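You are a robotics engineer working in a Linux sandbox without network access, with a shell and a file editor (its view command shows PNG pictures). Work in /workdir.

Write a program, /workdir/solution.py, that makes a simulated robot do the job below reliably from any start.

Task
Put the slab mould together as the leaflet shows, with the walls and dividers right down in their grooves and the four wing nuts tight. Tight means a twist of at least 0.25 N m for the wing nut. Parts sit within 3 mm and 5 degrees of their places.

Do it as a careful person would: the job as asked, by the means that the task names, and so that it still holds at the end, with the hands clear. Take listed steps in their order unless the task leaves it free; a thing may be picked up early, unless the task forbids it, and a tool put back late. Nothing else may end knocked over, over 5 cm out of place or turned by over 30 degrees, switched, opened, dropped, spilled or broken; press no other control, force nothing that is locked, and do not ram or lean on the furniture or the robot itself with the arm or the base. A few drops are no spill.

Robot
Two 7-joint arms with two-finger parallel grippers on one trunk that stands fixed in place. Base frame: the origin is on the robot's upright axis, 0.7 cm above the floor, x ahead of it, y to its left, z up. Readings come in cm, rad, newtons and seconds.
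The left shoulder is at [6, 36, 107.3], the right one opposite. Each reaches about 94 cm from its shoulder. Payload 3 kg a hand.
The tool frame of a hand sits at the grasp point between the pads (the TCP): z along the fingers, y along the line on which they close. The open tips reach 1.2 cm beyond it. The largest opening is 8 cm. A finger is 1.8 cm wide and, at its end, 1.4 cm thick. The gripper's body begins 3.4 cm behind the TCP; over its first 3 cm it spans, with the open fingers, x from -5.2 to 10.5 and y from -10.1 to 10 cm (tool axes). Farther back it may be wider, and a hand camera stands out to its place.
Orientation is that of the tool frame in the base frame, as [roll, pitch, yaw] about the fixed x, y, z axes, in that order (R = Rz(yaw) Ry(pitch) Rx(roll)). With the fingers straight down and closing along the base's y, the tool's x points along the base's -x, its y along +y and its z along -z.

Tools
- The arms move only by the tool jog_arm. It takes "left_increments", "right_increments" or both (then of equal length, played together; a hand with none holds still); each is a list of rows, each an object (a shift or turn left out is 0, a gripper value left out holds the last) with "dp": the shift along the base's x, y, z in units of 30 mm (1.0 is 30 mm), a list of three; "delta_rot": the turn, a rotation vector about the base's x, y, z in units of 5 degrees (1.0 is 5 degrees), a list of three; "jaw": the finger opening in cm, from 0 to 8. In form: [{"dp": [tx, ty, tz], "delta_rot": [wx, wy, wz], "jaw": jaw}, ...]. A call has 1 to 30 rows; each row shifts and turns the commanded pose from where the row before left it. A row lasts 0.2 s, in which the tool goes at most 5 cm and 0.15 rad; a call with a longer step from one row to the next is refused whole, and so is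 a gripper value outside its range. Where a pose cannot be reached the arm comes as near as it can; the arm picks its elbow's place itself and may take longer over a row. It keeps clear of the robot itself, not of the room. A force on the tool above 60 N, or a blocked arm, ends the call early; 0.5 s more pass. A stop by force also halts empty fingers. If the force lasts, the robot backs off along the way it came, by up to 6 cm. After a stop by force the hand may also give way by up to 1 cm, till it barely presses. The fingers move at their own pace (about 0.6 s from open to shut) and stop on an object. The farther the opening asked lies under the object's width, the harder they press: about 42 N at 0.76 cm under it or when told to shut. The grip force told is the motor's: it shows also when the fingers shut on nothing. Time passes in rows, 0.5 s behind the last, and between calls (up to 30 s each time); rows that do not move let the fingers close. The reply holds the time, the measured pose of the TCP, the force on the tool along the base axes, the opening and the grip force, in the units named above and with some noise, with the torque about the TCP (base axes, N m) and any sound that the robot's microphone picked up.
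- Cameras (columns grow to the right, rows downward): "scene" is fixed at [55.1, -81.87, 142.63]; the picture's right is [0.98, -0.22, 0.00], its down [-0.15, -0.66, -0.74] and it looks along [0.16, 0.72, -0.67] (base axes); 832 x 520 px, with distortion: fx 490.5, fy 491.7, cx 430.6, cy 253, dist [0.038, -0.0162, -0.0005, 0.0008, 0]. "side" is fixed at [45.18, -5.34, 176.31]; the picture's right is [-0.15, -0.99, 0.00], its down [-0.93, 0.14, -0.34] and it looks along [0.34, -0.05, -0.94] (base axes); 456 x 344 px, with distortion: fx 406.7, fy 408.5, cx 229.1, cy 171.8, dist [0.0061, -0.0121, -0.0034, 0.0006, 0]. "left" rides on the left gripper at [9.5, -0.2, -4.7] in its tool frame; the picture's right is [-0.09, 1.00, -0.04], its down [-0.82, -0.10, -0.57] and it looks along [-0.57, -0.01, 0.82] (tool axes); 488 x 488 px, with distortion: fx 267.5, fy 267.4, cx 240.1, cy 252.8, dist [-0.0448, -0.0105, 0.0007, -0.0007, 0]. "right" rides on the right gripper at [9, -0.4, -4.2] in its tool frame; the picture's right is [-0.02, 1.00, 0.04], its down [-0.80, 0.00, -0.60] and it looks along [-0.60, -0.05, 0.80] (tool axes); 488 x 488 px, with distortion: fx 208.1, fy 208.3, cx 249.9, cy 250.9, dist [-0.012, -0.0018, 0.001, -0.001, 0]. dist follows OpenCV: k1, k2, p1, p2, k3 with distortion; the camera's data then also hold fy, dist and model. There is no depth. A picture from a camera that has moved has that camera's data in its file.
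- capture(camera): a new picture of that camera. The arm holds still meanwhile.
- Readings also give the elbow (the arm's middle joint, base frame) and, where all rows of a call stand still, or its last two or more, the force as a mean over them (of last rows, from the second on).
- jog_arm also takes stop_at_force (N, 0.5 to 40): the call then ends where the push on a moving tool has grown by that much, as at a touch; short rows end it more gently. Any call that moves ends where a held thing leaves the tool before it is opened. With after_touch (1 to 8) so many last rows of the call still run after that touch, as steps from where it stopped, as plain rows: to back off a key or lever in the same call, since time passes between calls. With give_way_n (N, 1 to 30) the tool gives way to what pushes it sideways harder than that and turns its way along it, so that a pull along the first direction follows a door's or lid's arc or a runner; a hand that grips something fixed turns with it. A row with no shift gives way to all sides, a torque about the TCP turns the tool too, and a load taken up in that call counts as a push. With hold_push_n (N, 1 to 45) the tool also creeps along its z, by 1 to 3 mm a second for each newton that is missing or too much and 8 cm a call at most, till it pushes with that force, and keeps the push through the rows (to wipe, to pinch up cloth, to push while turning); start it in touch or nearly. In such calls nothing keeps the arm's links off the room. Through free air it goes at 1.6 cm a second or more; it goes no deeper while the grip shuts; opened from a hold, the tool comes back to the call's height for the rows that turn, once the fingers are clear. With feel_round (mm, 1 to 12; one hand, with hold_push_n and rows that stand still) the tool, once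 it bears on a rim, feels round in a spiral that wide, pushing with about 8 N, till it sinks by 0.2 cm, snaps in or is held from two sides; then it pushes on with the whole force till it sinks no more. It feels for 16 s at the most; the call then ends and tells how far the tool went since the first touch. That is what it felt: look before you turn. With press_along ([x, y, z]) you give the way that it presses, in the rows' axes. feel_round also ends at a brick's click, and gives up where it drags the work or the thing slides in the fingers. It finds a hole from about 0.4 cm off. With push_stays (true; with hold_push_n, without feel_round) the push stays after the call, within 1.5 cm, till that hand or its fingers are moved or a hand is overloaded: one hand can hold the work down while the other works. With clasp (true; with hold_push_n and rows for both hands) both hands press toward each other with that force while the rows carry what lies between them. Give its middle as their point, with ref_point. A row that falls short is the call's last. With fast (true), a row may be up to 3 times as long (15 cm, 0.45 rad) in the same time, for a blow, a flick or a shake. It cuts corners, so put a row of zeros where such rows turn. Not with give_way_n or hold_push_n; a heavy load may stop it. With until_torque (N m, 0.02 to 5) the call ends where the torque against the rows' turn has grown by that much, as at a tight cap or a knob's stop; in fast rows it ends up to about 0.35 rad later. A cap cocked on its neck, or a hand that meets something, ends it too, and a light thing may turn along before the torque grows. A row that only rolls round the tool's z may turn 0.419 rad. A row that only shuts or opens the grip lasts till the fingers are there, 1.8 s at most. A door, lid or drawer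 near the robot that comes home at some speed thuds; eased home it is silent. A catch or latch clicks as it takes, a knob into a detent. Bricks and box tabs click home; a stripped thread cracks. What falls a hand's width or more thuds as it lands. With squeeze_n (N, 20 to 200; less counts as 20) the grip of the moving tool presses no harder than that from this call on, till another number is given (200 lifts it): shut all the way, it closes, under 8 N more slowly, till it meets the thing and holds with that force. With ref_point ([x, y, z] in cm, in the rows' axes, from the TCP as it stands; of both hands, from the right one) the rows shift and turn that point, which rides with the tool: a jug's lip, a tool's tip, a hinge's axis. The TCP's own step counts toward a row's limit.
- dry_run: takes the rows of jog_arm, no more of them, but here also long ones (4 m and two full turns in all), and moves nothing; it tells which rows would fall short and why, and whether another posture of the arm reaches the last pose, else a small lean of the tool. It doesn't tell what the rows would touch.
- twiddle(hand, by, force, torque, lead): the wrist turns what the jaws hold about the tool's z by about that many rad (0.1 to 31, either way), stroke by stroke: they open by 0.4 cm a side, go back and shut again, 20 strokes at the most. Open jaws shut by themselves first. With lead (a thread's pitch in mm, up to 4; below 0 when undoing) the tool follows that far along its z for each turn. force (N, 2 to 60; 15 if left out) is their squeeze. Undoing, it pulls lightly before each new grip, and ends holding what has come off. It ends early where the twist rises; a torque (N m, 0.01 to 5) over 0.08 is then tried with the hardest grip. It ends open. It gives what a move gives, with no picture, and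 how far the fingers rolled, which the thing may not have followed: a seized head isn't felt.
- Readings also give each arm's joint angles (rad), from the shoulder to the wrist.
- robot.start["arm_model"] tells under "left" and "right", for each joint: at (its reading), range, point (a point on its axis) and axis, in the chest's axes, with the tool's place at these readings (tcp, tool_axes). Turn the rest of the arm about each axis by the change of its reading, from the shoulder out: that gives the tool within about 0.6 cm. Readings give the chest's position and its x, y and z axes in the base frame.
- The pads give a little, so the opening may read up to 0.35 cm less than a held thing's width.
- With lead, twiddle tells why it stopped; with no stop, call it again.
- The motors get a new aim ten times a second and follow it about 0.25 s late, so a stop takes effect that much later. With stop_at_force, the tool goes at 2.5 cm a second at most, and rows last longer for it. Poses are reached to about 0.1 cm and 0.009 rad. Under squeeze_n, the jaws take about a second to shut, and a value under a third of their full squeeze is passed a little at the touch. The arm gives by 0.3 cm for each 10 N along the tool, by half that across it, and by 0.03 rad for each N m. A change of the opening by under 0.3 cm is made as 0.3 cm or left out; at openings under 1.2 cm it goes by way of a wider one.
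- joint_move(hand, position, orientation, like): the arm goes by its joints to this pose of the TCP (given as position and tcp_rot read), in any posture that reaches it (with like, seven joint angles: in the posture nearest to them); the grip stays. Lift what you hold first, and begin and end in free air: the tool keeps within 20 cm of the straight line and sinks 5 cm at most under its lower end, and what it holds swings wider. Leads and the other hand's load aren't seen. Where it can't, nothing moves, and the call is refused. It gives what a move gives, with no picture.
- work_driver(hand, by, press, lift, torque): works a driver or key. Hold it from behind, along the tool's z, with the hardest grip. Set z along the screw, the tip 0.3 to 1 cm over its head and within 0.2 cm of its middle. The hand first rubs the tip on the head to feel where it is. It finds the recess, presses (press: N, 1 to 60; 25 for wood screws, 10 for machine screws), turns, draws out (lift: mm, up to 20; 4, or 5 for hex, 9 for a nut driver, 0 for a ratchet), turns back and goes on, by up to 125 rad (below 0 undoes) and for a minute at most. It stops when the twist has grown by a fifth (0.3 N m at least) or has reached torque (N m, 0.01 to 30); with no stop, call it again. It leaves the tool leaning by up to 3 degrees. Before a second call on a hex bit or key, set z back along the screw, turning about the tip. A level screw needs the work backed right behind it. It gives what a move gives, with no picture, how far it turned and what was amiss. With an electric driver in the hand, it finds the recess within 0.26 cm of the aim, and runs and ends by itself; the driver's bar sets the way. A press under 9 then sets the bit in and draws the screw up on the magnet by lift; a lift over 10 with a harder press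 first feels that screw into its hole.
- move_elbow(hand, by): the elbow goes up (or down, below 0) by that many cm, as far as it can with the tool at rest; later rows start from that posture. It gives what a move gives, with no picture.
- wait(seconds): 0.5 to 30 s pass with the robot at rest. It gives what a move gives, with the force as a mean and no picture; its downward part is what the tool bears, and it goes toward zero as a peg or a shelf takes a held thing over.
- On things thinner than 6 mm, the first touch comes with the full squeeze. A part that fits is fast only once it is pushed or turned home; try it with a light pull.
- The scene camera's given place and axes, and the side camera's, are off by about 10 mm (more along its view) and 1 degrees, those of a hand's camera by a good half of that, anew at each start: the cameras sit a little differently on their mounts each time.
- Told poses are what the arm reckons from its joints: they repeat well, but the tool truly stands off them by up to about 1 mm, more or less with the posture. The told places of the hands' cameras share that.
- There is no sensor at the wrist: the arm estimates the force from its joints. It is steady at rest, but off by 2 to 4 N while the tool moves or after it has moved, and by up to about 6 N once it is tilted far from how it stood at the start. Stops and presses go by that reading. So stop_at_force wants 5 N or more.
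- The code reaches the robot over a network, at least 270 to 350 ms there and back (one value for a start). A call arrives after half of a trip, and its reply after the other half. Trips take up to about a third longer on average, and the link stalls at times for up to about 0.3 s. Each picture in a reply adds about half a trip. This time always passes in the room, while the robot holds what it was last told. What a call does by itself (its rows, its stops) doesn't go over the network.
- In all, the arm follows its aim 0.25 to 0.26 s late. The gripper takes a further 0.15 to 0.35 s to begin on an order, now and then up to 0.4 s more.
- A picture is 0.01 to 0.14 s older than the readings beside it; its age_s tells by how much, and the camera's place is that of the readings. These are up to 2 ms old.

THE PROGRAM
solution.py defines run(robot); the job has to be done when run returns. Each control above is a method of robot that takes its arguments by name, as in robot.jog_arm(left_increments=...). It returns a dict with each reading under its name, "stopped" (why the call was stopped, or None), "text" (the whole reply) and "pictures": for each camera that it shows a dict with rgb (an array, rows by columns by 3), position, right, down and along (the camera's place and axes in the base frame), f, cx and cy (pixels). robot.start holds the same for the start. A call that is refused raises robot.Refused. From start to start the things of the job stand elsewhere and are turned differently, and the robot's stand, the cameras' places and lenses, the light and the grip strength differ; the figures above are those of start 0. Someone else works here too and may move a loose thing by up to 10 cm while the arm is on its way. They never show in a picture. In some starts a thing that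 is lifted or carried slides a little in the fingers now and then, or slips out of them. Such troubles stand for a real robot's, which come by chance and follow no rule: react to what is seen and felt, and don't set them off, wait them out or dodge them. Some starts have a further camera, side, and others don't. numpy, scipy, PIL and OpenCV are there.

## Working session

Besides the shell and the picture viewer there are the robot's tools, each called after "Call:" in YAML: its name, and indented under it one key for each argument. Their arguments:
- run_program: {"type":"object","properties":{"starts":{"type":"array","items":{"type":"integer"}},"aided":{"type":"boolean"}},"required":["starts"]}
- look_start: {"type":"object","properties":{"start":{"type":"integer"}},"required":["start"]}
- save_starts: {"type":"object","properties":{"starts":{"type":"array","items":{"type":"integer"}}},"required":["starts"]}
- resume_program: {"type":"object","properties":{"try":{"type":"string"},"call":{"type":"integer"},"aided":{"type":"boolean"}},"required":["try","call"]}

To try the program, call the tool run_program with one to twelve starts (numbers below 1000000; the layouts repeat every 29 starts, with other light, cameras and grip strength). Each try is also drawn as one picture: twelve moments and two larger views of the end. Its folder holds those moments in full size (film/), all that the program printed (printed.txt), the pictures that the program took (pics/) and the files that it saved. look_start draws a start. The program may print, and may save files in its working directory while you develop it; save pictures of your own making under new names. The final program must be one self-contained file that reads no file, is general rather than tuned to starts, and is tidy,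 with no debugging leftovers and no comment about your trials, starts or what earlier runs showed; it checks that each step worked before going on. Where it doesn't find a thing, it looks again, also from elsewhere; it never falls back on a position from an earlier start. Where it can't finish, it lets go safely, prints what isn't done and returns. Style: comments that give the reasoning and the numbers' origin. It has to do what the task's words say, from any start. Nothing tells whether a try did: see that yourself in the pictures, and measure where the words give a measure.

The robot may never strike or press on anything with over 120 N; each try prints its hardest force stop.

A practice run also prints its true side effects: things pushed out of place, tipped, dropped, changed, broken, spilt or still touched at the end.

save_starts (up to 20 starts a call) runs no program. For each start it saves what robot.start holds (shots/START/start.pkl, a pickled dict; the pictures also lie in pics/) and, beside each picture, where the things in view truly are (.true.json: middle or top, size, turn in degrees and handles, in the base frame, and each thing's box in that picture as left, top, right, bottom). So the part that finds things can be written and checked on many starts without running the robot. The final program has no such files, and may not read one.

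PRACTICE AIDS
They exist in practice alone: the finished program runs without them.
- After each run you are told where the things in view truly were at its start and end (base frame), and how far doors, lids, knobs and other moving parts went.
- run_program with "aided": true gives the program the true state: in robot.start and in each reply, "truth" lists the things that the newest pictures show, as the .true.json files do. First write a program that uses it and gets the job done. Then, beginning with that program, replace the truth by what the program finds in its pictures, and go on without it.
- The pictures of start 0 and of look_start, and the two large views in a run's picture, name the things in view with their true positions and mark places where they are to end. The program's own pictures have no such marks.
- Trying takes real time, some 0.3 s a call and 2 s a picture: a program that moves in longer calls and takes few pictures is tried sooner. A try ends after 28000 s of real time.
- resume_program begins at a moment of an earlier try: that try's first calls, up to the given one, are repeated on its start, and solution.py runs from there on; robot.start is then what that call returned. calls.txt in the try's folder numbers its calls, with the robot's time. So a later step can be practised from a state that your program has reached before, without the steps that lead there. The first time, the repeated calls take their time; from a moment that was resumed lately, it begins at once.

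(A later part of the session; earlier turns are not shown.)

```bash
cd /workdir && sed -n 1,330p src/e_handling.py
```

```text
# --------------------------------------------------------------------------
# Picking up and setting down
# --------------------------------------------------------------------------

# `grasp` is the tool's pose in the part's frame, `goal` the pose the part is to get.
Plan = collections.namedtuple("Plan", "cost arm part grasp opening goal")
NO_PLAN = Plan(np.inf, *[None] * 5)
BACK_OFF = 12.0  # how far from its grasp a hand is clear of a slab that the other one holds


def tip_depth(lean):
    """How far below the TCP the leaning fingertips end, with 0.2 to spare."""
    return 1.4 * np.cos(np.radians(lean)) + 0.95 * abs(np.sin(np.radians(lean)))


def lies_flat(part):
    return bool(abs(part.pose[2, 2]) < 0.65)


def footing(slab):
    """A frame along the slab, level across it, at the height of its lowest long edge."""
    along = slab.pose[:3, 0]
    across = unit(np.cross(Z, along))
    frame = pose(slab.centre, np.column_stack([along, across, np.cross(along, across)]))
    return frame @ pose(apply(inverse(frame), slab.corners)[:, 2].min() * Z)


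def squared(part):
    """The part as it will stand between shut pads: they set a leaning slab straight."""
    if part.kind == "wing nut" or lies_flat(part):
        return part
    return part.at(footing(part) @ pose(part.shape.high * Z, turn(180 * (part.pose[2, 2] < 0) * X)))


def slab_grasps(part):
    reach, (_, thickness, height) = part.shape.size[0] / 2 - 0.6, part.shape.size
    for offset, yaw in itertools.product(np.linspace(-reach, reach, 2 * int(reach / 1.2) + 1), (0, 180)):
        if lies_flat(part):
            # The other hand has to take it over, 9 away on the side without the camera.
            ahead = offset if yaw else -offset
            for lean, rise in itertools.product((0, -10, 10, -20, 20), np.arange(0, thickness - 0.25, 0.37)):
                if ahead + reach > 9:
                    yield (0.06 * (ahead - 4.5) ** 2 + 0.2 * abs(lean) + 6 * rise,
                           hand_pose((offset, 0, tip_depth(lean) + rise), yaw, lean))
        else:
            low = height < 2.5   # far-leaning pads would hold it by a corner only
            for lean, depth in itertools.product((0, -10, 10, -20, 20) + (() if low else (-28, 28, -36, -44)),
                                                 (1.2,) if low else (1.2, 0.3)):
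                yield (0.3 * abs(offset) + 0.08 * offset ** 2 + (0.2 if low else 0.08) * abs(lean) + (depth < 1),
                       hand_pose((offset, 0, max(height - depth, tip_depth(lean))), yaw, lean))


def nut_grasps(lying):
    for quarter, off in itertools.product(range(0, 360, 90), (0, -15, 15, -30, 30)):
        # Along the bore of a lying nut a finger would jam between the wings, so it
        # takes the hub's top. That is also high enough to clear a board's edge.
        by_top = lying and quarter % 180 == 0
        if by_top:
            leans = (0, 10, 20, 30, -20) if abs(off) < 30 else ()
        else:
            leans = (0, 10, 15, -15, -30) + ((21, 26, 31, -40, -48, -55) if lying and not off else ())
        for lean in leans:
            for aside, rise in [(0, 0)] + ([] if lean else [(-0.6, 0), (0.6, 0)] + [(0, 0.2)] * (not lying)):
                yield (5 * by_top + 0.2 * abs(lean) + (0.25 if lying else 0.15) * abs(off) + 8 * (abs(aside) + rise),
                       hand_pose((tip_depth(lean) + 0.7 * by_top + rise) * Z, quarter + off, lean) @ pose(aside * X))


def grasps(part):
    """Grasps from above as (cost, grasp), the plainest first."""
    if part.kind == "wing nut":   # aimed at the middle of the wings' outer edges
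        foot = pose((*apply(part.pose, 0.3 * Z)[:2], part.corners[:, 2].min()), turn(heading(part.pose[:3, 0]) * Z))
        tools = nut_grasps(lies_flat(part))
    else:
        foot, tools = footing(part), slab_grasps(part)
    return sorted(((cost, inverse(part.pose) @ foot @ tool) for cost, tool in tools), key=lambda g: g[0])


def touches(slab, move):
    """The (cost, pose) ways for the shut fingertips to begin a move, given in the slab's footing."""
    foot, (length, thickness, _) = footing(slab), slab.shape.size
    middle = slab.centre[2] - foot[2, 3]
    for yaw, lean, off in itertools.product((0, 90, 180, 270), (0, -20, 20, 30), (0, -0.5, 0.5, -1, 1)):
        half_depth, half_width = (1.5, 0.9) if yaw % 180 else (1.2, 1.4)   # of the fingertips
        on_face = middle + thickness / 2 + tip_depth(lean)
        if not lies_flat(slab):
            spots = [(-np.sign(move[0]) * (length / 2 + half_depth + 0.7), off * (half_width - 0.4),
                      max(middle + 1, tip_depth(lean) + 0.2))]
        elif move[0]:
            spots = [(off * (length / 2 - 2), aside * slab.shape.size[2], on_face) for aside in (0, -0.25, 0.25)]
        else:   # pressed off its middle, it would swing round when dragged sideways
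            spots = [(0, off, on_face)]
        for spot in spots:
            yield abs(off) + abs(spot[1]) + 0.1 * abs(lean), foot @ hand_pose(spot, yaw, lean)


def span(part, tool):
    """The opening at which the pads meet the part."""
    return 2 * abs(apply(inverse(tool), part.corners)[:, 1]).max()


def strain(arm, tool):
    """A cost that grows toward full stretch, a straight wrist or a roll stop; infinite out of reach."""
    if not (arm.reaches(tool, 0.7) and arm.reaches(shifted(tool, 9 * Z), 0.4)):
        return np.inf
    spare, bend, roll = arm.posture(tool)[:3]
    return (max(0.0, 3.0 - spare) + 15 * max(0.0, 1.3 - spare) + 0.5 * max(0.0, 28 - bend)
            + max(0.0, abs(roll - arm.roll_range.mean()) - 100) / 50)


def by_wing_tips(grasp):
    """Whether a grasp on a nut that lies on its side can stand it up: the pads close
    square to the bore, and the hand does not come from the foot's side."""
    return abs(grasp[2, 1]) < 0.1 and grasp[2, 2] < 0.1


@contextlib.contextmanager
def supposing(part, other_pose):
    true_pose, part.pose = part.pose, other_pose
    try:
        yield
    finally:
        part.pose = true_pose


class Handler(Scene):
    """Plans and does the moves that bring a part from one place to another."""

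    def __init__(self, robot):
        super().__init__(robot)
        self.tried = []   # the tool's poses at the latest picks and holds

    def hand_gap(self, arm, tool, opening, part):
        """Room around the fingers at this pose. The bulk of the hand, whose
        place is less sure, needs 0.5 more, and 2 from what it can't rise above."""
        fingers, *bulk = gripper(tool, opening)
        things = self.things(but=[part])
        tall = [thing for thing in things if thing.kind in ("room", "leaflet")]
        return min(fingers.gap(things), *(min(b.gap(things, 1.5) - 0.5, b.gap(tall, 3) - 2) for b in bulk),
                   *(thing.outside(arm.balls(tool)).min() - LINK_RADIUS - 1.6 * (thing in tall) for thing in things))

    def buried(self, part):
        """Whether a slab rests on the part and would come up with it."""
        lifted = part.at(shifted(part.pose, Z))
        return any(lifted.gap([b]) < min(-0.15, part.gap([b]) - 0.2)
                   for b in self.loose if b is not part and b.kind != "wing nut")

    def plan(self, part, arms, goals, allowed=lambda grasp: True, useful=lambda: True):
        """The cheapest way to bring the part to one of the (cost, pose) goals, or None.
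        `useful` is asked with the part at a goal, and tells if the work can go on from there."""
        @functools.lru_cache(maxsize=None)
        def leads_on(k):
            with supposing(part, goals[k][1]):
                return useful()

        if self.buried(part):
            return None
        best, gripped = NO_PLAN, squared(part)
        for (cost, grasp), arm in itertools.product(grasps(gripped), arms):
            tool = gripped.pose @ grasp
            # A part that is still where it was gripped before has had no luck with that grasp.
            failures = sum(np.all(abs(tool - old)[:3, 3] < (0.8, 0.8, 0.5)) and abs(tool[:3, 1] @ old[:3, 1]) > 0.95
                           for old in self.tried)
            if cost >= best.cost or failures > 1 or not allowed(grasp):
                continue
            cost += strain(arm, tool) + 4 * failures
            if cost >= best.cost or min(b.gap([part]) for b in gripper(tool, 8)[1:]) < 0.4:
                continue
            # Share the free room between the fingers' insides and outsides.
            plays = list(itertools.takewhile(
                lambda play: self.hand_gap(arm, tool, span(part, tool) + 2 * play, part) >= min(play, 0.3) - 0.05,
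                [play for play in (0.12, 0.2, 0.3, 0.45, 0.7) if cost + 1.2 / play < best.cost]))
            if not plays:
                continue
            cost, opening = cost + 1.2 / plays[-1], span(part, tool) + 2 * plays[-1]
            for total, k in sorted((cost + extra + strain(arm, goal @ grasp), k) for k, (extra, goal) in enumerate(goals)
                                   if cost + extra < best.cost):
                if total < best.cost and self.hand_gap(arm, goals[k][1] @ grasp, opening, part) > 0 and leads_on(k):
                    best = Plan(total, arm, part, grasp, opening, goals[k][1])
        return best if best.arm else None

    def cost_to_lift(self, part):
        return (self.plan(part, self.arms, [(0, part.pose)]) or NO_PLAN).cost

    def pick(self, plan):
        arm, part = plan.arm, plan.part
        gripped = squared(part)
        tool = gripped.pose @ plan.grasp
        log('pick',arm.name,part.kind,pp(tool),'off',plan.grasp[:3,3],'open',plan.opening,'cost',plan.cost) #D
        rise = part.corners[:, 2].max() + 2.5 - tool[2, 3]
        self.tried.append(tool)
        self.travel(arm, shifted(tool, rise * Z), plan.opening)
        arm.settle(shifted(tool, rise * Z))
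        # Someone may have moved the part while the hand was on its way.
        there = colour_share(part, [arm.look()], self.things(), unseen=1.0)
        log('  there',there,'opening',arm.opening) #D
        if there < 0.4:
            self.loose.remove(part)
            raise Trouble(f"the {part.kind} has moved")
        left = arm.lower(rise)
        if left > 0.3:
            raise Trouble(f"the fingers met something above the {part.kind}")
        by_tips = part.kind == "wing nut" and abs(plan.grasp[0, 1]) > 0.7
        if lies_flat(part) and (by_tips or "divider" in part.kind):
            # On their sides these are gripped very low: find the support by touch.
            arm.lower(0.7, 0.1, 5.0)
            arm.lift(0.06)
        arm.grip(0.0)
        log('  left',left,'grip',arm.opening,'span',span(gripped,tool),'dz',arm.pose[2,3]-tool[2,3],arm.read('ft_force')) #D
        # The pads give, so the opening reads up to 0.35 under the true width.
        width = span(gripped, tool)
        least = width - 0.4 if part.kind != "wing nut" else part.shape.size[0] - 0.6 if by_tips else 0.6
        if not max(0.15, least) < arm.opening < width + 0.25:
            if self.on_bar(part) and arm.opening < 0.15:
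                self.loose.remove(part)
            arm.grip(plan.opening)
            raise Trouble(f"the fingers missed the {part.kind}")
        self.loose.remove(part)
        # Closing centres the part and lines it up; along the pads it stays as it stood.
        held = inverse(plan.grasp)
        held[[0, 2], 3] = (inverse(arm.pose) @ gripped.pose)[[0, 2], 3]
        arm.load, arm.load_width, arm.load_origin = part.at(held), arm.opening, gripped.pose

    def check_load(self, arm):
        if arm.opening < max(0.12, arm.load_width - 0.5):
            kind, arm.load = arm.load.kind, None
            raise Trouble(f"the {kind} slipped out of the fingers")

    def carry(self, arm, goal):
        self.travel(arm, goal @ inverse(arm.load.pose))
        self.check_load(arm)

    def release(self, arm):
        """Let go of the load and rise clear of it; returns it where it was left."""
        part, arm.load = arm.load.at(arm.pose @ arm.load.pose), None
        arm.grip(min(8.0, arm.opening + 1.2))
        arm.lift(part.corners[:, 2].max() + 3 - arm.pose[2, 3])
        return part

    def set_down(self, arm, goal):
        self.carry(arm, shifted(goal, (RACK + 1) * Z))
        left = arm.lower(RACK + 2.8, 0.25, 5.0)
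        log('  set down',pp(arm.pose),'left',left-1.8,arm.read('ft_force')) #D
        arm.lift(0.05)
        part = self.release(arm)
        if part.pose[2, 2] > 0.7:   # it rocks onto its foot
            foot = apply(part.pose, part.shape.low * Z) * (1, 1, 0) + part.at(goal).corners[:, 2].min() * Z
            part.pose = pose(foot - part.shape.low * Z, turn(swing(part.pose[:3, 2], Z)) @ part.pose[:3, :3])
        self.loose.append(part)

    def free_spots(self, arm, part, avoid=()):
        """Plain, level patches on the table or a board with room for the part, as
        (point, yaw), the roomiest first. A nut's patch has room for a leaning hand too."""
        across = arm.side * self.bench.axes[:, 1]
        near = self.bench.middle + (self.bench.inside(self.bench.middle) - 10).clip(None, 15) * -self.bench.axes[:, 0]
        views = self.look_at(arm, [(near + aside * across, 0, 70, 28) for aside in (18, 30, 42)])
        self.update(views)
        grid, found = Grid(near[:2] + 28 * across[:2], (18, 30), 0.5), []
        things = [b for b in self.things(but=[part]) if b.kind not in ("table", "board")] + list(avoid)
        patch = (Grid((3, 0), (5.2, 2.2), 0.5) if part.kind == "wing nut" else
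                 Grid((0, 0), (part.shape.size[0] / 2 + 0.5, 2.2), 0.5)).points(0).reshape(-1, 3)
        for rise in (0, BOARD):
            cells = grid.points(self.bench.height + rise)
            plain = grid.agreed(grid.layers(views, "plain", cells[0, 0, 2], things), 0.4, least=1) > 0.5
            green = grid.agreed(grid.layers(views, "table", cells[0, 0, 2], things), 0.5, least=1) > 0.5
            plain &= (green == (rise == 0)) & (self.bench.inside(cells) > 1.5)
            spots = [s for s in cells[::3, ::3][plain[::3, ::3]] if strain(arm, hand_pose(s + 3 * (X + Z))) == 0]
            for spot, yaw in itertools.product(spots, range(0, 360, 30)):
                if grid.lookup(plain, spot + patch @ turn(yaw * Z).T).all():
                    along = spot + 0.5 * Z + np.outer(np.linspace(-0.5, 0.5, 9), turn(yaw * Z) @ (part.shape.size * X))
                    room = min(b.outside(along).min() * (3 if b.kind == "wing nut" else 1) for b in things)
                    merit = min(room, 12) + min(self.bench.inside(spot), 8) - 0.05 * np.linalg.norm(spot - part.centre)
                    found += [(merit, spot, yaw)] * int(room > 2.5)
        spots = []
        for _, spot, yaw in sorted(found, key=lambda f: -f[0]):
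            alike = [np.linalg.norm(spot - other) for other, other_yaw in spots if other_yaw == yaw]
            if len(alike) < 5 and min(alike, default=9) > 4:
                spots.append((spot, yaw))
        log('free spots',len(found),len(spots),spots[:2]) #D
        return spots

    def plan_aside(self, part, arm, spots, useful):
        """The plan that stands a part on one of the spots. Where a nut that lies on its
        side has no room for that, the plan lays it where it has."""
        lying = part.kind == "wing nut" and part.pose[2, 2] < 0.9

        def resting_at(spot, yaw, tip, roll=0):
            rotation = turn(yaw * Z) @ turn(tip * X) @ turn(roll * Z)
            return pose(spot - (part.shape.corners @ rotation[2]).min() * Z, rotation)

        def goals(tips, yaws):
            roll = heading(part.pose[2, 1::-1]) if lying else 0
            return [(0.05 * rank + 0.07 * (tip - tips[0]) ** 2, resting_at(spot, spot_yaw + yaw, tip, roll))
                    for (rank, (spot, spot_yaw)), yaw, tip in itertools.product(enumerate(spots), yaws, tips)]

        def stand_up():
            # Near the table the hand can lean through 80 degrees at best, but a nut let
            # go about 30 degrees from upright rocks onto its foot (it topples at 42).
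            return self.plan(part, [arm], goals((25, 30, 35, 38), (-90,)), by_wing_tips)

        def stand_up_if_toppled():
            foot = np.r_[part.centre[:2], part.corners[:, 2].min()]
            with supposing(part, resting_at(foot, heading(part.pose[:3, 0]), TOPPLED)):
                return stand_up()

        if lying:
            as_it_lies = goals((angle_between(part.pose[:3, 2], Z),), (0, 90, 180, 270))
            return stand_up() or self.plan(part, [arm], as_it_lies, useful=lambda: useful() or stand_up_if_toppled())
        if part.pose[2, 2] < -0.65:   # a divider on its head is let go leaning, to be stood up from its side
            return self.plan(part, [arm], goals((160,), (0,)))
        return self.plan(part, [arm], goals((0,), (0, 90) if part.kind == "wing nut" else (0,)), useful=useful)

    def move_aside(self, parts, avoid=(), useful=lambda part: True):
        """Bring the first of these parts that can be moved to a place with room around it."""
        arm = self.nearest_arm(parts[0].centre)
        spots = self.free_spots(arm, parts[0], avoid)
        for part in parts:
            plan_now = functools.partial(self.plan_aside, part, arm, spots, functools.partial(useful, part))
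            if part in self.loose and (part is parts[-1] or plan_now()):
                self.inspect(arm, part)
                plan = part in self.loose and plan_now()
                if plan:
                    log('aside',part.kind,'to',plan.goal[:3,3],plan.goal[2,:3],pp(plan.goal@plan.grasp)) #D
                    self.pick(plan)
                    self.set_down(arm, plan.goal)
            if part not in self.loose:   # moved, or seen elsewhere: plan afresh
                return
        if not self.shove_free(parts[-1]):
            raise Trouble(f"found no way to move the {parts[0].kind}")
```

```bash
cd /workdir && grep -n "def travel" -A42 src/d_scene.py; grep -n "load" src/d_scene.py | head -30; sed -n 330,451p src/e_handling.py
```

```text
97:    def travel(self, arm, goal, opening=None):
98-        arm.aim, widest = arm.pose, max(arm.opening, opening or 0)
99-        if np.all(np.less(apart(arm.aim, goal), (0.3, 1.5))) and (opening is None or abs(opening - arm.opening) < 0.1):
100-            return
101-        path = self.way(arm, arm.aim, goal, widest, True)
102-        if path is None and not arm.other.load:
103-            self.make_room(arm, goal)
104-            path = self.way(arm, arm.aim, goal, widest, True)
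105-        if path is None:
106-            raise Trouble(f"no free way for the {arm.name} hand")
107-        # Elbow and fingers move only once the hand has risen out into the free.
108-        free = next(k for k, tool in enumerate([arm.aim] + path) if self.clearance(arm, tool, widest, enough=1.5) >= 1.5)
109-        stopped = arm.follow(path[:free])
110-        if not stopped:
111-            self.mind_elbow(arm, path[free:])
112-            stopped = arm.follow(path[free:], jaw=opening)
113-        if stopped or apart(arm.pose, goal)[0] > 1.0:
114-            raise Trouble(f"the {arm.name} hand did not arrive: {stopped}")
115-        arm.aim = arm.pose
116-
117-    def rest(self, arm):
118-        """A pose out of the other arm's way: near the trunk, as far out as the room allows."""
119-        for out in (50, 45, 40, 34, 30):
120-            tool = hand_pose((45 if out > 35 else 47, arm.side * out, arm.shoulder[2] - 8))
121-            if self.room.outside(apply(tool, box(20, 22, (-25, 0)))).min() > 3:
122-                break
123-        return tool
124-
125-    def make_room(self, arm, goal):
126-        """Take the other arm to its rest or, where that is too near the goal, back and up from there."""
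127-        other = arm.other
128-        for shift in ((0, 0, 0), (-6, 0, 5), (-11, 0, 11)):
129-            tool = shifted(self.rest(other), shift)
130-            if arm.room(goal, tool) > 4 and self.way(other, other.pose, tool, None, True):
131-                self.travel(other, tool)
132-                return
133-
134-    def park(self, arm):
135-        if arm.other.load:   # that arm can't give way
136-            self.make_room(arm.other, arm.other.pose)
137-        elif apart(arm.pose, self.rest(arm))[0] > 2:
138-            self.travel(arm, self.rest(arm))
139-
--
211:    def travel_in(self, kind):
212-        return next(depth for name, _, depth in STEPS if name == kind) * self.shapes[kind].scale
213-
214-    def missing(self):
215-        known = [b.kind for b in self.loose + self.placed + [arm.load for arm in self.arms if arm.load]]
216-        return [kind for kind, count in KIT.items() for _ in range(count - known.count(kind))]
217-
218-    def find(self, kind, views):
219-        """A part of this kind that is not known yet, or None."""
220-        thing, others = Body(kind, self.shapes[kind], None), self.things()
221-        search = thing, views, others, self.bench, Grid((72, 0), (32, 72), 0.25), self.bench.height + np.array([0, BOARD])
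222-        if kind == "wing nut":
223-            return find_nut(*search)
224-        best = find_standing(*search)
225-        if self.surveyed or not best.body:   # it may have been dropped, even part way into its place
226-            begun = [self.mould.pose @ slot @ pose(rise * Z) for slot in self.slots(kind)
227-                     for rise in np.arange(0, self.travel_in(kind), 1.4)]
228-            for place in fallen_poses(thing, views, others, self.bench) + begun:
229-                body, share = fit_slab(thing.at(place), views, others, askew=True)
230-                if share - 0.1 > max(best.share, CREDIBLE):   # with more freedom it fits more easily
231-                    best = Fit(body, share - 0.1)
232-        log('  fit',kind,best.share) #D
233-        return best.body and right_way_round(best.body, views, others)
234-
235-    def update(self, views):
236-        """Forget the parts that these pictures show gone, and search for all that are missing."""
237-        log('update',[(b.kind[:7],round(float(colour_share(b, views, self.things(), unseen=9)),2)) for b in self.loose]) #D
238-        self.loose = [b for b in self.loose if colour_share(b, views, self.things(), unseen=1.0) > 0.4]
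239-        for kind in self.missing():
240-            found = views and self.find(kind, views)
241-            log('  found',kind,found and (found.centre.round(2),round(heading(found.pose[:3,0])),found.pose[2,:3])) #D
242-            if found:
243-                self.loose.append(found)
244-
245-    def refit(self, slab, views):
246-        """Bring a known slab's pose up to date; returns whether the pictures show it there."""
247-        plain, tilted = (fit_slab(slab, views, self.things(but=[slab]), askew) for askew in (False, True))
248-        # A tilt that was not known before has to prove itself.
249-        best = tilted if tilted.share > plain.share + 0.1 * (slab.pose[2, 2] > 0.9999) else plain
250-        log('slab fit',(inverse(slab.pose)@best.body.pose)[:3,3],plain.share,tilted.share,best.body.pose[2,:3],slab.kind) #D
251-        if best.share > CREDIBLE:
252-            slab.pose = best.body.pose
253-        return best.share > CREDIBLE
102:        if path is None and not arm.other.load:
135:        if arm.other.load:   # that arm can't give way
215:        known = [b.kind for b in self.loose + self.placed + [arm.load for arm in self.arms if arm.load]]
            raise Trouble(f"found no way to move the {parts[0].kind}")

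    def cost_if_pushed(self, part, push, cost_after):
        """The cost of the work that follows a push; infinite where the part can't go there."""
        moved, glance = part.at(shifted(part.pose, push)), 0.06 * np.linalg.norm(push)   # it slides along what it grazes
        cost = sum(3 if b.kind == "wing nut" else np.inf for b in self.things(but=[part])
                   if moved.gap([b]) < min(-0.1 if b.kind == "board" else 0.05, part.gap([b], 2) - 0.15 - glance))
        # It may jut over the table's edge as long as its middle stays well within.
        if cost == np.inf or self.bench.inside(moved.centre) < min(3, self.bench.inside(part.centre)):
            return np.inf
        with supposing(part, moved.pose):
            return cost + cost_after() + np.linalg.norm(push)

    def shove(self, part, cost_after):
        """Move a part with the shut fingertips till it juts out past whatever stands too
        near for a finger: push it by its end or, where it lies flat, drag it by its face.
        `cost_after` is asked with the part moved. Returns whether there was a way to."""
        foot, flat, options = footing(part), lies_flat(part), []
        moves = [way * distance * X for way in (-1, 1) for distance in (3.5, 6, 9, 12) + flat * (13.5, 15, 17, 20)]
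        for move in moves + flat * [distance * Y for distance in (-4, -2, 2, 4)]:
            push = foot[:3, :3] @ move * (1, 1, 0)
            cost = self.cost_if_pushed(part, push, cost_after)
            for arm, (extra, start) in itertools.product(self.arms, touches(part, move)) if cost < np.inf else ():
                tools = [shifted(start, share * (push + 0.7 * unit(push))) for share in np.linspace(0, 1, 6)]
                total = cost + extra + max(strain(arm, tools[0]), strain(arm, tools[-1]))
                if total < np.inf and (not flat or self.bench.inside(tools[-1][:3, 3]) > 1.5):
                    options.append((total, arm, tools))
        for _, arm, tools in sorted(options, key=lambda o: o[0]):
            if all(self.hand_gap(arm, tool, 0, part) > 0.1 for tool in tools[::-1]):
                log('shove',part.kind,len(options),_,pp(tools[0]),(tools[-1]-tools[0])[:2,3]) #D
                self.push(part, arm, tools[0], tools[-1])
                return True
        log('shove',part.kind,len(options),[]) #D
        return False

    def shove_free(self, part):
        """Shove a part that can't be gripped to where it can or, failing that, more into
        the open. Returns whether that was needed and could be done."""
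        def crowding(limit=np.inf):
            near = [b.outside(part.points) < 2.5 for b in self.things(but=[part]) if b.kind not in ("table", "board")]
            percent = 100 * np.any(near, axis=0).mean()
            return percent if percent < limit else np.inf

        return self.cost_to_lift(part) == np.inf and (self.shove(part, functools.partial(self.cost_to_lift, part))
                                                      or self.shove(part, functools.partial(crowding, crowding() - 5)))

    def push(self, part, arm, start, end):
        way = unit((end - start)[:3, 3])
        self.travel(arm, shifted(start, 5 * Z), 0)
        if lies_flat(part):
            arm.lower(6)
            # The rubber pads hold it better than the table does.
            arm.slide(shifted(arm.aim, (end - start)[:3, 3]), 0.3, hold_push_n=6, stop_at_force=15)
            arm.aim = arm.pose
        elif arm.lower(5) < 0.3:
            arm.slide(end, 0.3, stop_at_force=10)
            arm.slide(shifted(arm.aim, -0.7 * way))
        part.pose = shifted(part.pose, max(0, (arm.pose - start)[:3, 3] @ way) * way)
        arm.lift(5)

    def plan_taking(self, first, goals, way, gap):
        """The plan by which the other hand, its camera facing this way along the part,
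        takes the part to a goal from this far beside the first hand."""
        part, taker, opening = first.part, first.arm.other, first.part.shape.size[1] + 3.5
        holding, best = gripper(first.grasp, 8), NO_PLAN
        for cost, grasp in grasps(part.at(pose())):
            if cost < best.cost and way * grasp[0, 0] > 0 and all(b.gap(holding, gap) >= gap for b in gripper(grasp, opening)):
                for extra, goal in goals:
                    total = cost + extra + strain(taker, goal @ grasp)
                    if total < best.cost and self.hand_gap(taker, goal @ grasp, opening - 2, part) > 0:
                        best = Plan(total, taker, part, grasp, opening, goal)
        return best

    def meeting_place(self, first, second):
        """The part's pose, above the mould, at which both hands can hold it; or None."""
        options, tilt = [], turn(swing((first.grasp + second.grasp)[:3, 2], -Z))
        for x, y, yaw in itertools.product((52, 58, 64), (-10, 0, 10), range(0, 360, 15)):
            meeting = pose((x, y, self.mould.centre[2] + 17), turn(yaw * Z) @ tilt)
            tools = {plan.arm: [meeting @ plan.grasp @ pose(-back * Z) for back in (0, BACK_OFF)] for plan in (first, second)}
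            cost = sum(strain(arm, tool) for arm in tools for tool in tools[arm])
            if cost < np.inf and all(self.clearance(arm, tool, 8) >= 2 for arm in tools for tool in tools[arm]):
                room = first.arm.room(tools[first.arm][0], tools[second.arm][1])
                options += [(cost - room + 0.1 * abs(y) + 0.1 * abs(x - 64), meeting)] * int(room > 3.2)
        log('meet',first.part.kind,first.cost,first.grasp[:3,3],second.cost,second.grasp[:3,3],len(options)) #D
        return min(options, key=lambda o: o[0], default=(0, None))[1]

    def plan_hand_over(self, part, goals):
        """A slab that lies flat can be gripped by its edges only, and has to go in by its
        faces. Returns one plan to bring it to where the hands meet, both canted by 45
        degrees, and one for the other hand to take it on to a goal."""
        firsts = [self.plan(part, [arm], [(0, part.pose)], lambda grasp, way=way: way * grasp[0, 0] > 0)
                  for arm in self.arms for way in (-1, 1)]
        pairs = [(first, self.plan_taking(first, goals, way, gap))
                 for first in filter(None, firsts) for way in (-1, 1) for gap in (2, 4)]
        for first, second in sorted(pairs, key=lambda pair: pair[0].cost + pair[1].cost):
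            meeting = self.meeting_place(first, second) if second.arm else None
            if meeting is not None:
                return first._replace(goal=meeting), second
        raise Trouble(f"found no way to stand the {part.kind} up")

    def hand_over(self, first, second):
        holder, taker = first.arm, second.arm
        self.park(taker)
        self.pick(first)
        self.carry(holder, first.goal)
        tool = holder.pose @ holder.load.pose @ second.grasp
        self.travel(taker, tool @ pose(-BACK_OFF * Z), second.opening)
        if not taker.slide(tool, 0.5, stop_at_force=12):
            taker.grip(0.0)
        log('handover',pp(holder.pose),pp(taker.pose),apart(taker.pose,tool),taker.opening,holder.opening,taker.read('ft_force')) #D
        if not -0.25 < taker.opening - first.part.shape.size[1] < 0.3:
            taker.grip(second.opening)
            taker.slide(tool @ pose(-BACK_OFF * Z))
            raise Trouble(f"the other hand missed the {first.part.kind}")
        taker.load, holder.load = first.part.at(inverse(second.grasp)), None
        taker.load.pose[2, 3] += (inverse(taker.pose) @ tool)[2, 3]
        holder.grip(8.0)
        holder.slide(holder.aim @ pose(-BACK_OFF * Z))
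        taker.load_width, taker.load_origin = taker.opening, second.goal

    def nearest_arm(self, point):
        return min(self.arms, key=lambda arm: np.linalg.norm(point - arm.shoulder))
```

```bash
cd /workdir && ls runs | tail -30 | tr '\n' ' '; echo; for r in runs/040*; do echo -n "$(basename $r): "; grep "holds" $r/log.txt | sed 's/.*holds \[\([^]]*\)\].*/\1/' | awk '{printf "%s ", $3}'; echo; done
```

```text
037_start274 037_start276 037_start278 037_start279 037_start280 038_start278 038_start280 038_start290 038_start292 038_start294 038_start297 038_start299 038_start310 038_start312 038_start314 038_start316 038_start318 039_start278 040_start297 040_start312 040_start320 040_start322 040_start324 040_start325 040_start327 040_start329 040_start330 040_start331 040_start332 040_start333 
040_start297: 0.1 0.04 0.05 0.12 0.1 0.03 0.05 0.11 0.11 0.01 
040_start312: -0. -0.05 0.07 -0.03 0.04 -0.03 0.07 -0.06 0.06 0.01 
040_start320: 0.08 -0.14 -0.07 0.23 0.11 -0.21 -0.05 0.18 0.12 -0.08 -0.04 
040_start322: 
040_start324: 
040_start325: 0.29 -0.12 -0.14 0.26 0.31 -0.12 -0.14 0.29 0.34 -0.13 
040_start327: 0.13 -0. -0.01 0.11 0.15 -0. -0.03 0.12 0.12 -0.01 
040_start329: -0.09 0.2 0.21 -0.12 -0.05 0.22 0.2 -0.13 -0.08 0.2 
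040_start330: 0.11 -0.01 -0.08 0.17 0.09 -0.02 -0.09 0.18 0.08 0.01 
040_start331: -0.06 -0.27 -0.24 -0.01 -0.03 -0.33 -0.33 -0.32 -0.29 -0.27 -0.06 -0.02 -0.32 
040_start332: 0.13 -0.13 -0.07 0.13 0.16 -0.13 -0.04 0.09 0.2 -0.17 -0.04 
040_start333: 0.09 0.07 0.15 -0.01 0.08 0.03 0.15 -0. 0.1 0.04 
```

```bash
cd /workdir && grep -n "holds\|stroke\|TROUBLE\|NUT" runs/040_start331/log.txt | sed -n 29,200p | cut -c1-130; grep -n -i "wing nut" -A22 src/b1_shapes.py | sed -n 1,90p
```

```text
406:1643.5   stroke 195 of 196 [-0.01  0.04 -0.01] 1.22 1.22 [1.9 2.4 2.2] [-0.23 -0.01 -0.11]
407:1655.0   stroke 376 of 180 [-0.01  0.02  0.02] 1.19 1.19 [ 0.  -0.1  1.5] [ 0.13 -0.16  0.06]
408:1666.4   stroke 556 of 179 [0.   0.05 0.01] 1.19 1.19 [1.2 1.9 0.6] [ 0.04 -0.11 -0.02]
409:1678.0   stroke 736 of 179 [-0.08  0.04 -0.06] 1.19 1.25 [-1.5  1.   1.2] [-0.06  0.02  0.07]
411:1686.7   stroke 793 of 180 [-0.05 -0.    0.  ] 1.25 1.25 [2.1 2.2 0.5] [ 0.02 -0.1   0.  ]
412:1694.5 NUT [-10.   9.] right 793 True [-0.1 -1.4 15.1] [ 0.04 -0.03 -0.01]
420:1722.3   holds [ 0.09 -0.04 -0.27] [-3.1  0.1 15.5]
421:1744.0   stroke 180 of 180 [ 0.02 -0.   -0.09] 1.25 1.25 [-3.6 -1.5 -1.3] [-0.09 -0.08 -0.09]
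422:1755.8   stroke 360 of 180 [ 0.02  0.02 -0.03] 1.25 1.25 [-6.5  1.1  0.9] [ 0.03 -0.03  0.06]
423:1767.7   stroke 540 of 180 [ 0.05  0.05 -0.01] 1.22 1.22 [-0.1  1.9  1.5] [-0.03  0.2  -0.12]
424:1779.3   stroke 720 of 180 [-0.04 -0.01 -0.04] 1.22 1.25 [-2.4  0.4  0.6] [-0.09  0.11 -0.05]
426:1789.3   stroke 782 of 180 [ 0.04  0.03 -0.  ] 1.25 1.25 [1.  0.5 1.5] [-0.19  0.14 -0.09]
427:1797.5 NUT [10. -9.] left 782 True [ 0.6  2.6 14.4] [0.02 0.09 0.03]
434:1827.3   holds [ 0.04 -0.06 -0.24] [-2.1  1.4 14.9]
435:1847.8   stroke 179 of 179 [-0.07 -0.   -0.04] 1.19 1.19 [-5.1  0.6  1.6] [-0.14  0.08 -0.08]
436:1859.7   stroke 359 of 180 [-0.08  0.01 -0.08] 1.19 1.19 [-3.1  0.2  1.6] [-0.13  0.14 -0.1 ]
437:1871.1   stroke 540 of 180 [-0.04  0.01 -0.02] 1.19 1.19 [-5.   0.7  0.4] [-0.13  0.12 -0.07]
438:1883.2   stroke 719 of 179 [ 0.07  0.03 -0.04] 1.19 1.25 [-2.6  2.4  0.6] [-0.21  0.25  0.23]
440:1891.3   stroke 743 of 180 [0.03 0.01 0.04] 1.25 1.25 [2.1 0.4 2.3] [-0.17  0.12  0.02]
441:1894.8 NUT [10.  9.] left 743 True [-2.1  1.2 14.6] [ 0.05  0.03 -0.01]
448:1920.6   holds [ 0.09  0.03 -0.01] [-2.   2.7 14.5]
449:1937.5   stroke 78 of 78 [-0.03  0.   -0.01] 1.22 1.22 [-1.4  0.1  1.3] [-0.09 -0.03  0.  ]
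450:1950.2   stroke 258 of 180 [ 0.01 -0.07 -0.02] 1.22 1.22 [ 2.4  0.9 -1.1] [-0.22 -0.09 -0.09]
451:1961.7   stroke 438 of 180 [-0.03 -0.03 -0.05] 1.22 1.22 [3.3 0.5 0.3] [-0.09 -0.1  -0.12]
452:1973.4   stroke 619 of 180 [-0.01 -0.01 -0.04] 1.22 1.22 [2.4 0.6 0.8] [-0.13 -0.15 -0.14]
453:1985.0   stroke 798 of 179 [ 0.03  0.   -0.08] 1.22 1.22 [ 2.  -0.3  1.9] [ 0.   -0.18  0.  ]
454:1996.5   stroke 979 of 180 [-0.04 -0.09 -0.13] 1.22 1.25 [ 2.8 -1.6  1.7] [-0.01 -0.05  0.08]
456:2009.5   stroke 1108 of 179 [-0.08 -0.04 -0.1 ] 1.25 1.25 [-0.8  0.3  1.5] [ 0.15 -0.24 -0.16]
457:2012.9 NUT [-10.  -9.] right 1108 True [ 0.3  0.  15.2] [ 0.06 -0.05 -0.01]
465:2043.9   holds [ 0.13 -0.05 -0.03] [-1.6  0.6 14.4]
467:2060.8   stroke 56 of 65 [-0.03  0.02  0.07] 1.25 1.25 [0.5 1.7 0.8] [ 0.1 -0.3  0.1]
468:2064.1 NUT [-10.   9.] right 56 True [-1.4  0.6 14.6] [ 0.02 -0.01  0.  ]
475:2087.2   holds [ 0.01 -0.   -0.33] [-3.   0.8 14.8]
476:2100.7 TROUBLE the fingers missed the nut's hub
484:2142.5   holds [ 0.13  0.05 -0.33] [-3.3 -0.8 13.5]
485:2157.8   stroke 99 of 99 [0.1  0.04 0.12] 1.25 0.30 [ 3.2 -0.2  2.3] [ 0.12 -0.15  0.02]
486:2166.3 TROUBLE the fingers missed the nut's hub
493:2208.1   holds [ 0.12 -0.02 -0.32] [-4.6 -1.  14.9]
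494:2221.2 TROUBLE the fingers missed the nut's hub
502:2266.2   holds [ 0.12 -0.01 -0.29] [-1.2  0.8 14.2]
503:2280.7   stroke 69 of 70 [-0.08  0.04 -0.02] 1.25 1.25 [-0.3  1.9  0.2] [-0.01  0.35  0.01]
505:2293.6   stroke 179 of 181 [0.01 0.06 0.03] 1.25 1.25 [1.6 1.4 0.7] [-0.16  0.13 -0.17]
506:2297.1 NUT [10. -9.] left 179 True [-1.4  0.2 14.4] [ 0.    0.03 -0.01]
513:2318.8   holds [ 0.02  0.08 -0.27] [-2.9 -2.1 13.7]
515:2329.0   stroke 1 of 156 [-0.01  0.01  0.06] 1.25 1.25 [ 2.1  0.2 -0.3] [-0.17  0.31 -0.05]
516:2332.3 NUT [10.  9.] left 1 True [-3.7 -2.9 14.9] [ 0.02 -0.02  0.01]
523:2357.3   holds [ 0.07  0.01 -0.06] [-1.5  0.2 15.5]
525:2372.2   stroke 27 of 229 [-0.02 -0.   -0.02] 1.25 1.25 [0.6 1.7 1.4] [ 0.02 -0.11  0.28]
526:2375.6 NUT [-10.  -9.] right 27 True [-0.5  0.4 14.3] [0.02 0.   0.  ]
533:2407.2   holds [ 0.17 -0.07 -0.02] [-3.4  2.3 14. ]
535:2420.9   stroke 24 of 188 [-0.07  0.04 -0.09] 1.25 1.25 [3.5 2.5 0.8] [ 0.07 -0.05  0.45]
536:2424.2 NUT [-10.   9.] right 24 True [-3.1  2.2 14.3] [ 0.04 -0.04  0.01]
544:2451.8   holds [ 0.04  0.02 -0.32] [-4.1 -2.9 15.8]
546:2465.1   stroke 14 of 70 [-0.02  0.04  0.  ] 1.25 1.25 [ 0.1 -1.3  0.6] [-0.08 -0.08  0.18]
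547:2468.4 NUT [10. -9.] left 14 True [-4.1 -2.  14.4] [0.03 0.02 0.01]
125:         "clamp bar": (23.4, 2.2, 1.3), "wing nut": (3.6, 1.5, 2.1)}
126-FLOOR = box(21.04, 15.06, (0, 0)) + box(21.1, 15.12, (-0.6, -0.03))
127-GROOVE_DEPTH = 0.6
128-STUDS = [(x, y) for x in (-11.25, 11.25) for y in (-10.25, 10.25)]
129-STUD_TOP = 7.25
130-FEET = np.array([(x, y, -2.25) for x in (-13.0, 13.0) for y in (-9.75, 9.75)])
131-WING = ((0.55, -0.85), (1.8, -0.15), (1.8, 0.65), (1.45, 1.05), (1.0, 1.05), (0.55, -0.15))
132-SOLIDS = {
133-    "floor": [FLOOR],
134-    "base": [box(29.5, 23.1, (-2.25, -GROOVE_DEPTH)), FLOOR]
135-    + [box(29.5, (8.92 * s, 11.55 * s), (-GROOVE_DEPTH, -0.04)) for s in (-1, 1)]
136-    + [box((13.54 * s, 14.75 * s), 17.84, (-GROOVE_DEPTH, -0.04)) for s in (-1, 1)]
137-    + [rod(x, y, 0.6, (0, STUD_TOP), 8) for x, y in STUDS],
138-    # A wall's grooves are on its +y face.
139-    "long wall": [box(26.9, (-0.6, 0.1), 5.6)] + combed(SIZES["long wall"], 11.25, 1.35, y=(0.1, 0.6)),
140-    "short wall": [box(16.2, (-0.6, 0.1), 5.6)] + combed(SIZES["short wall"], 2.617, 0.52, y=(0.1, 0.6)),
141-    # White dividers are slotted from above, blue ones from below.
142-    "white divider": [box(22.2, 0.4, (-2.45, 0))] + combed(SIZES["white divider"], 3.617, 0.5, z=(0, 2.45)),
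143-    "blue divider": [box(15.16, 0.4, (0, 2.45))] + combed(SIZES["blue divider"], 2.617, 0.5, z=(-2.45, 0)),
144-    "clamp bar": [box(*SIZES["clamp bar"])],
145:    "wing nut": [rod(0, 0, 1.5, (-1.05, -0.15))]
146-    + [[(s * x, y, z) for x, z in WING for y in (-0.2, 0.2)] for s in (-1, 1)],
147-}
148-STUD_TIP = Shape([rod(0, 0, 0.6, (-0.9, -0.15), 16) + rod(0, 0, 0.42, (0,), 16)], spacing=0.06)
149-
150-# The boards on which the parts are laid out, both 32 long: the width, the thickness of
151-# what stands in the rack, and the places of the rack's pairs of blocks.
152-BOARDS = ((21, 1.2, [*itertools.product((-8, -3), (-8.5, 8.5)), *itertools.product((2.5, 7.5), (0.5, 11.5))]),
153-          (26, 0.4, [*itertools.product((-10, -5.8), (-8, 8)), *itertools.product((-1.6, 2.6), (-5.5, 5.5))]))
154-BOARD, RACK = 0.78, 2.2   # their heights
155-
156-
157-def board_solids(width, thickness, places, slack=0.0):
158-    """A board with its rack; with slack, what rests on it or in the rack is clear of it."""
159-    spans = [(s * (thickness / 2 + 0.1 + slack / 2), s * (thickness / 2 + 0.7)) for s in (-1, 1)]
160-    return [box(width, 32, (-slack, BOARD - slack))] + [
161-        box(np.add(x, span), (y - 0.8, y + 0.8), (BOARD - slack, RACK - slack / 2)) for x, y in places for span in spans]
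162-
163-
164-@functools.lru_cache(maxsize=None)
165-def finger_shape(opening):
166-    """Both fingers in the tool frame: pads 1.8 x 1.4, thickening toward the body."""
167-    inner = opening / 2
```

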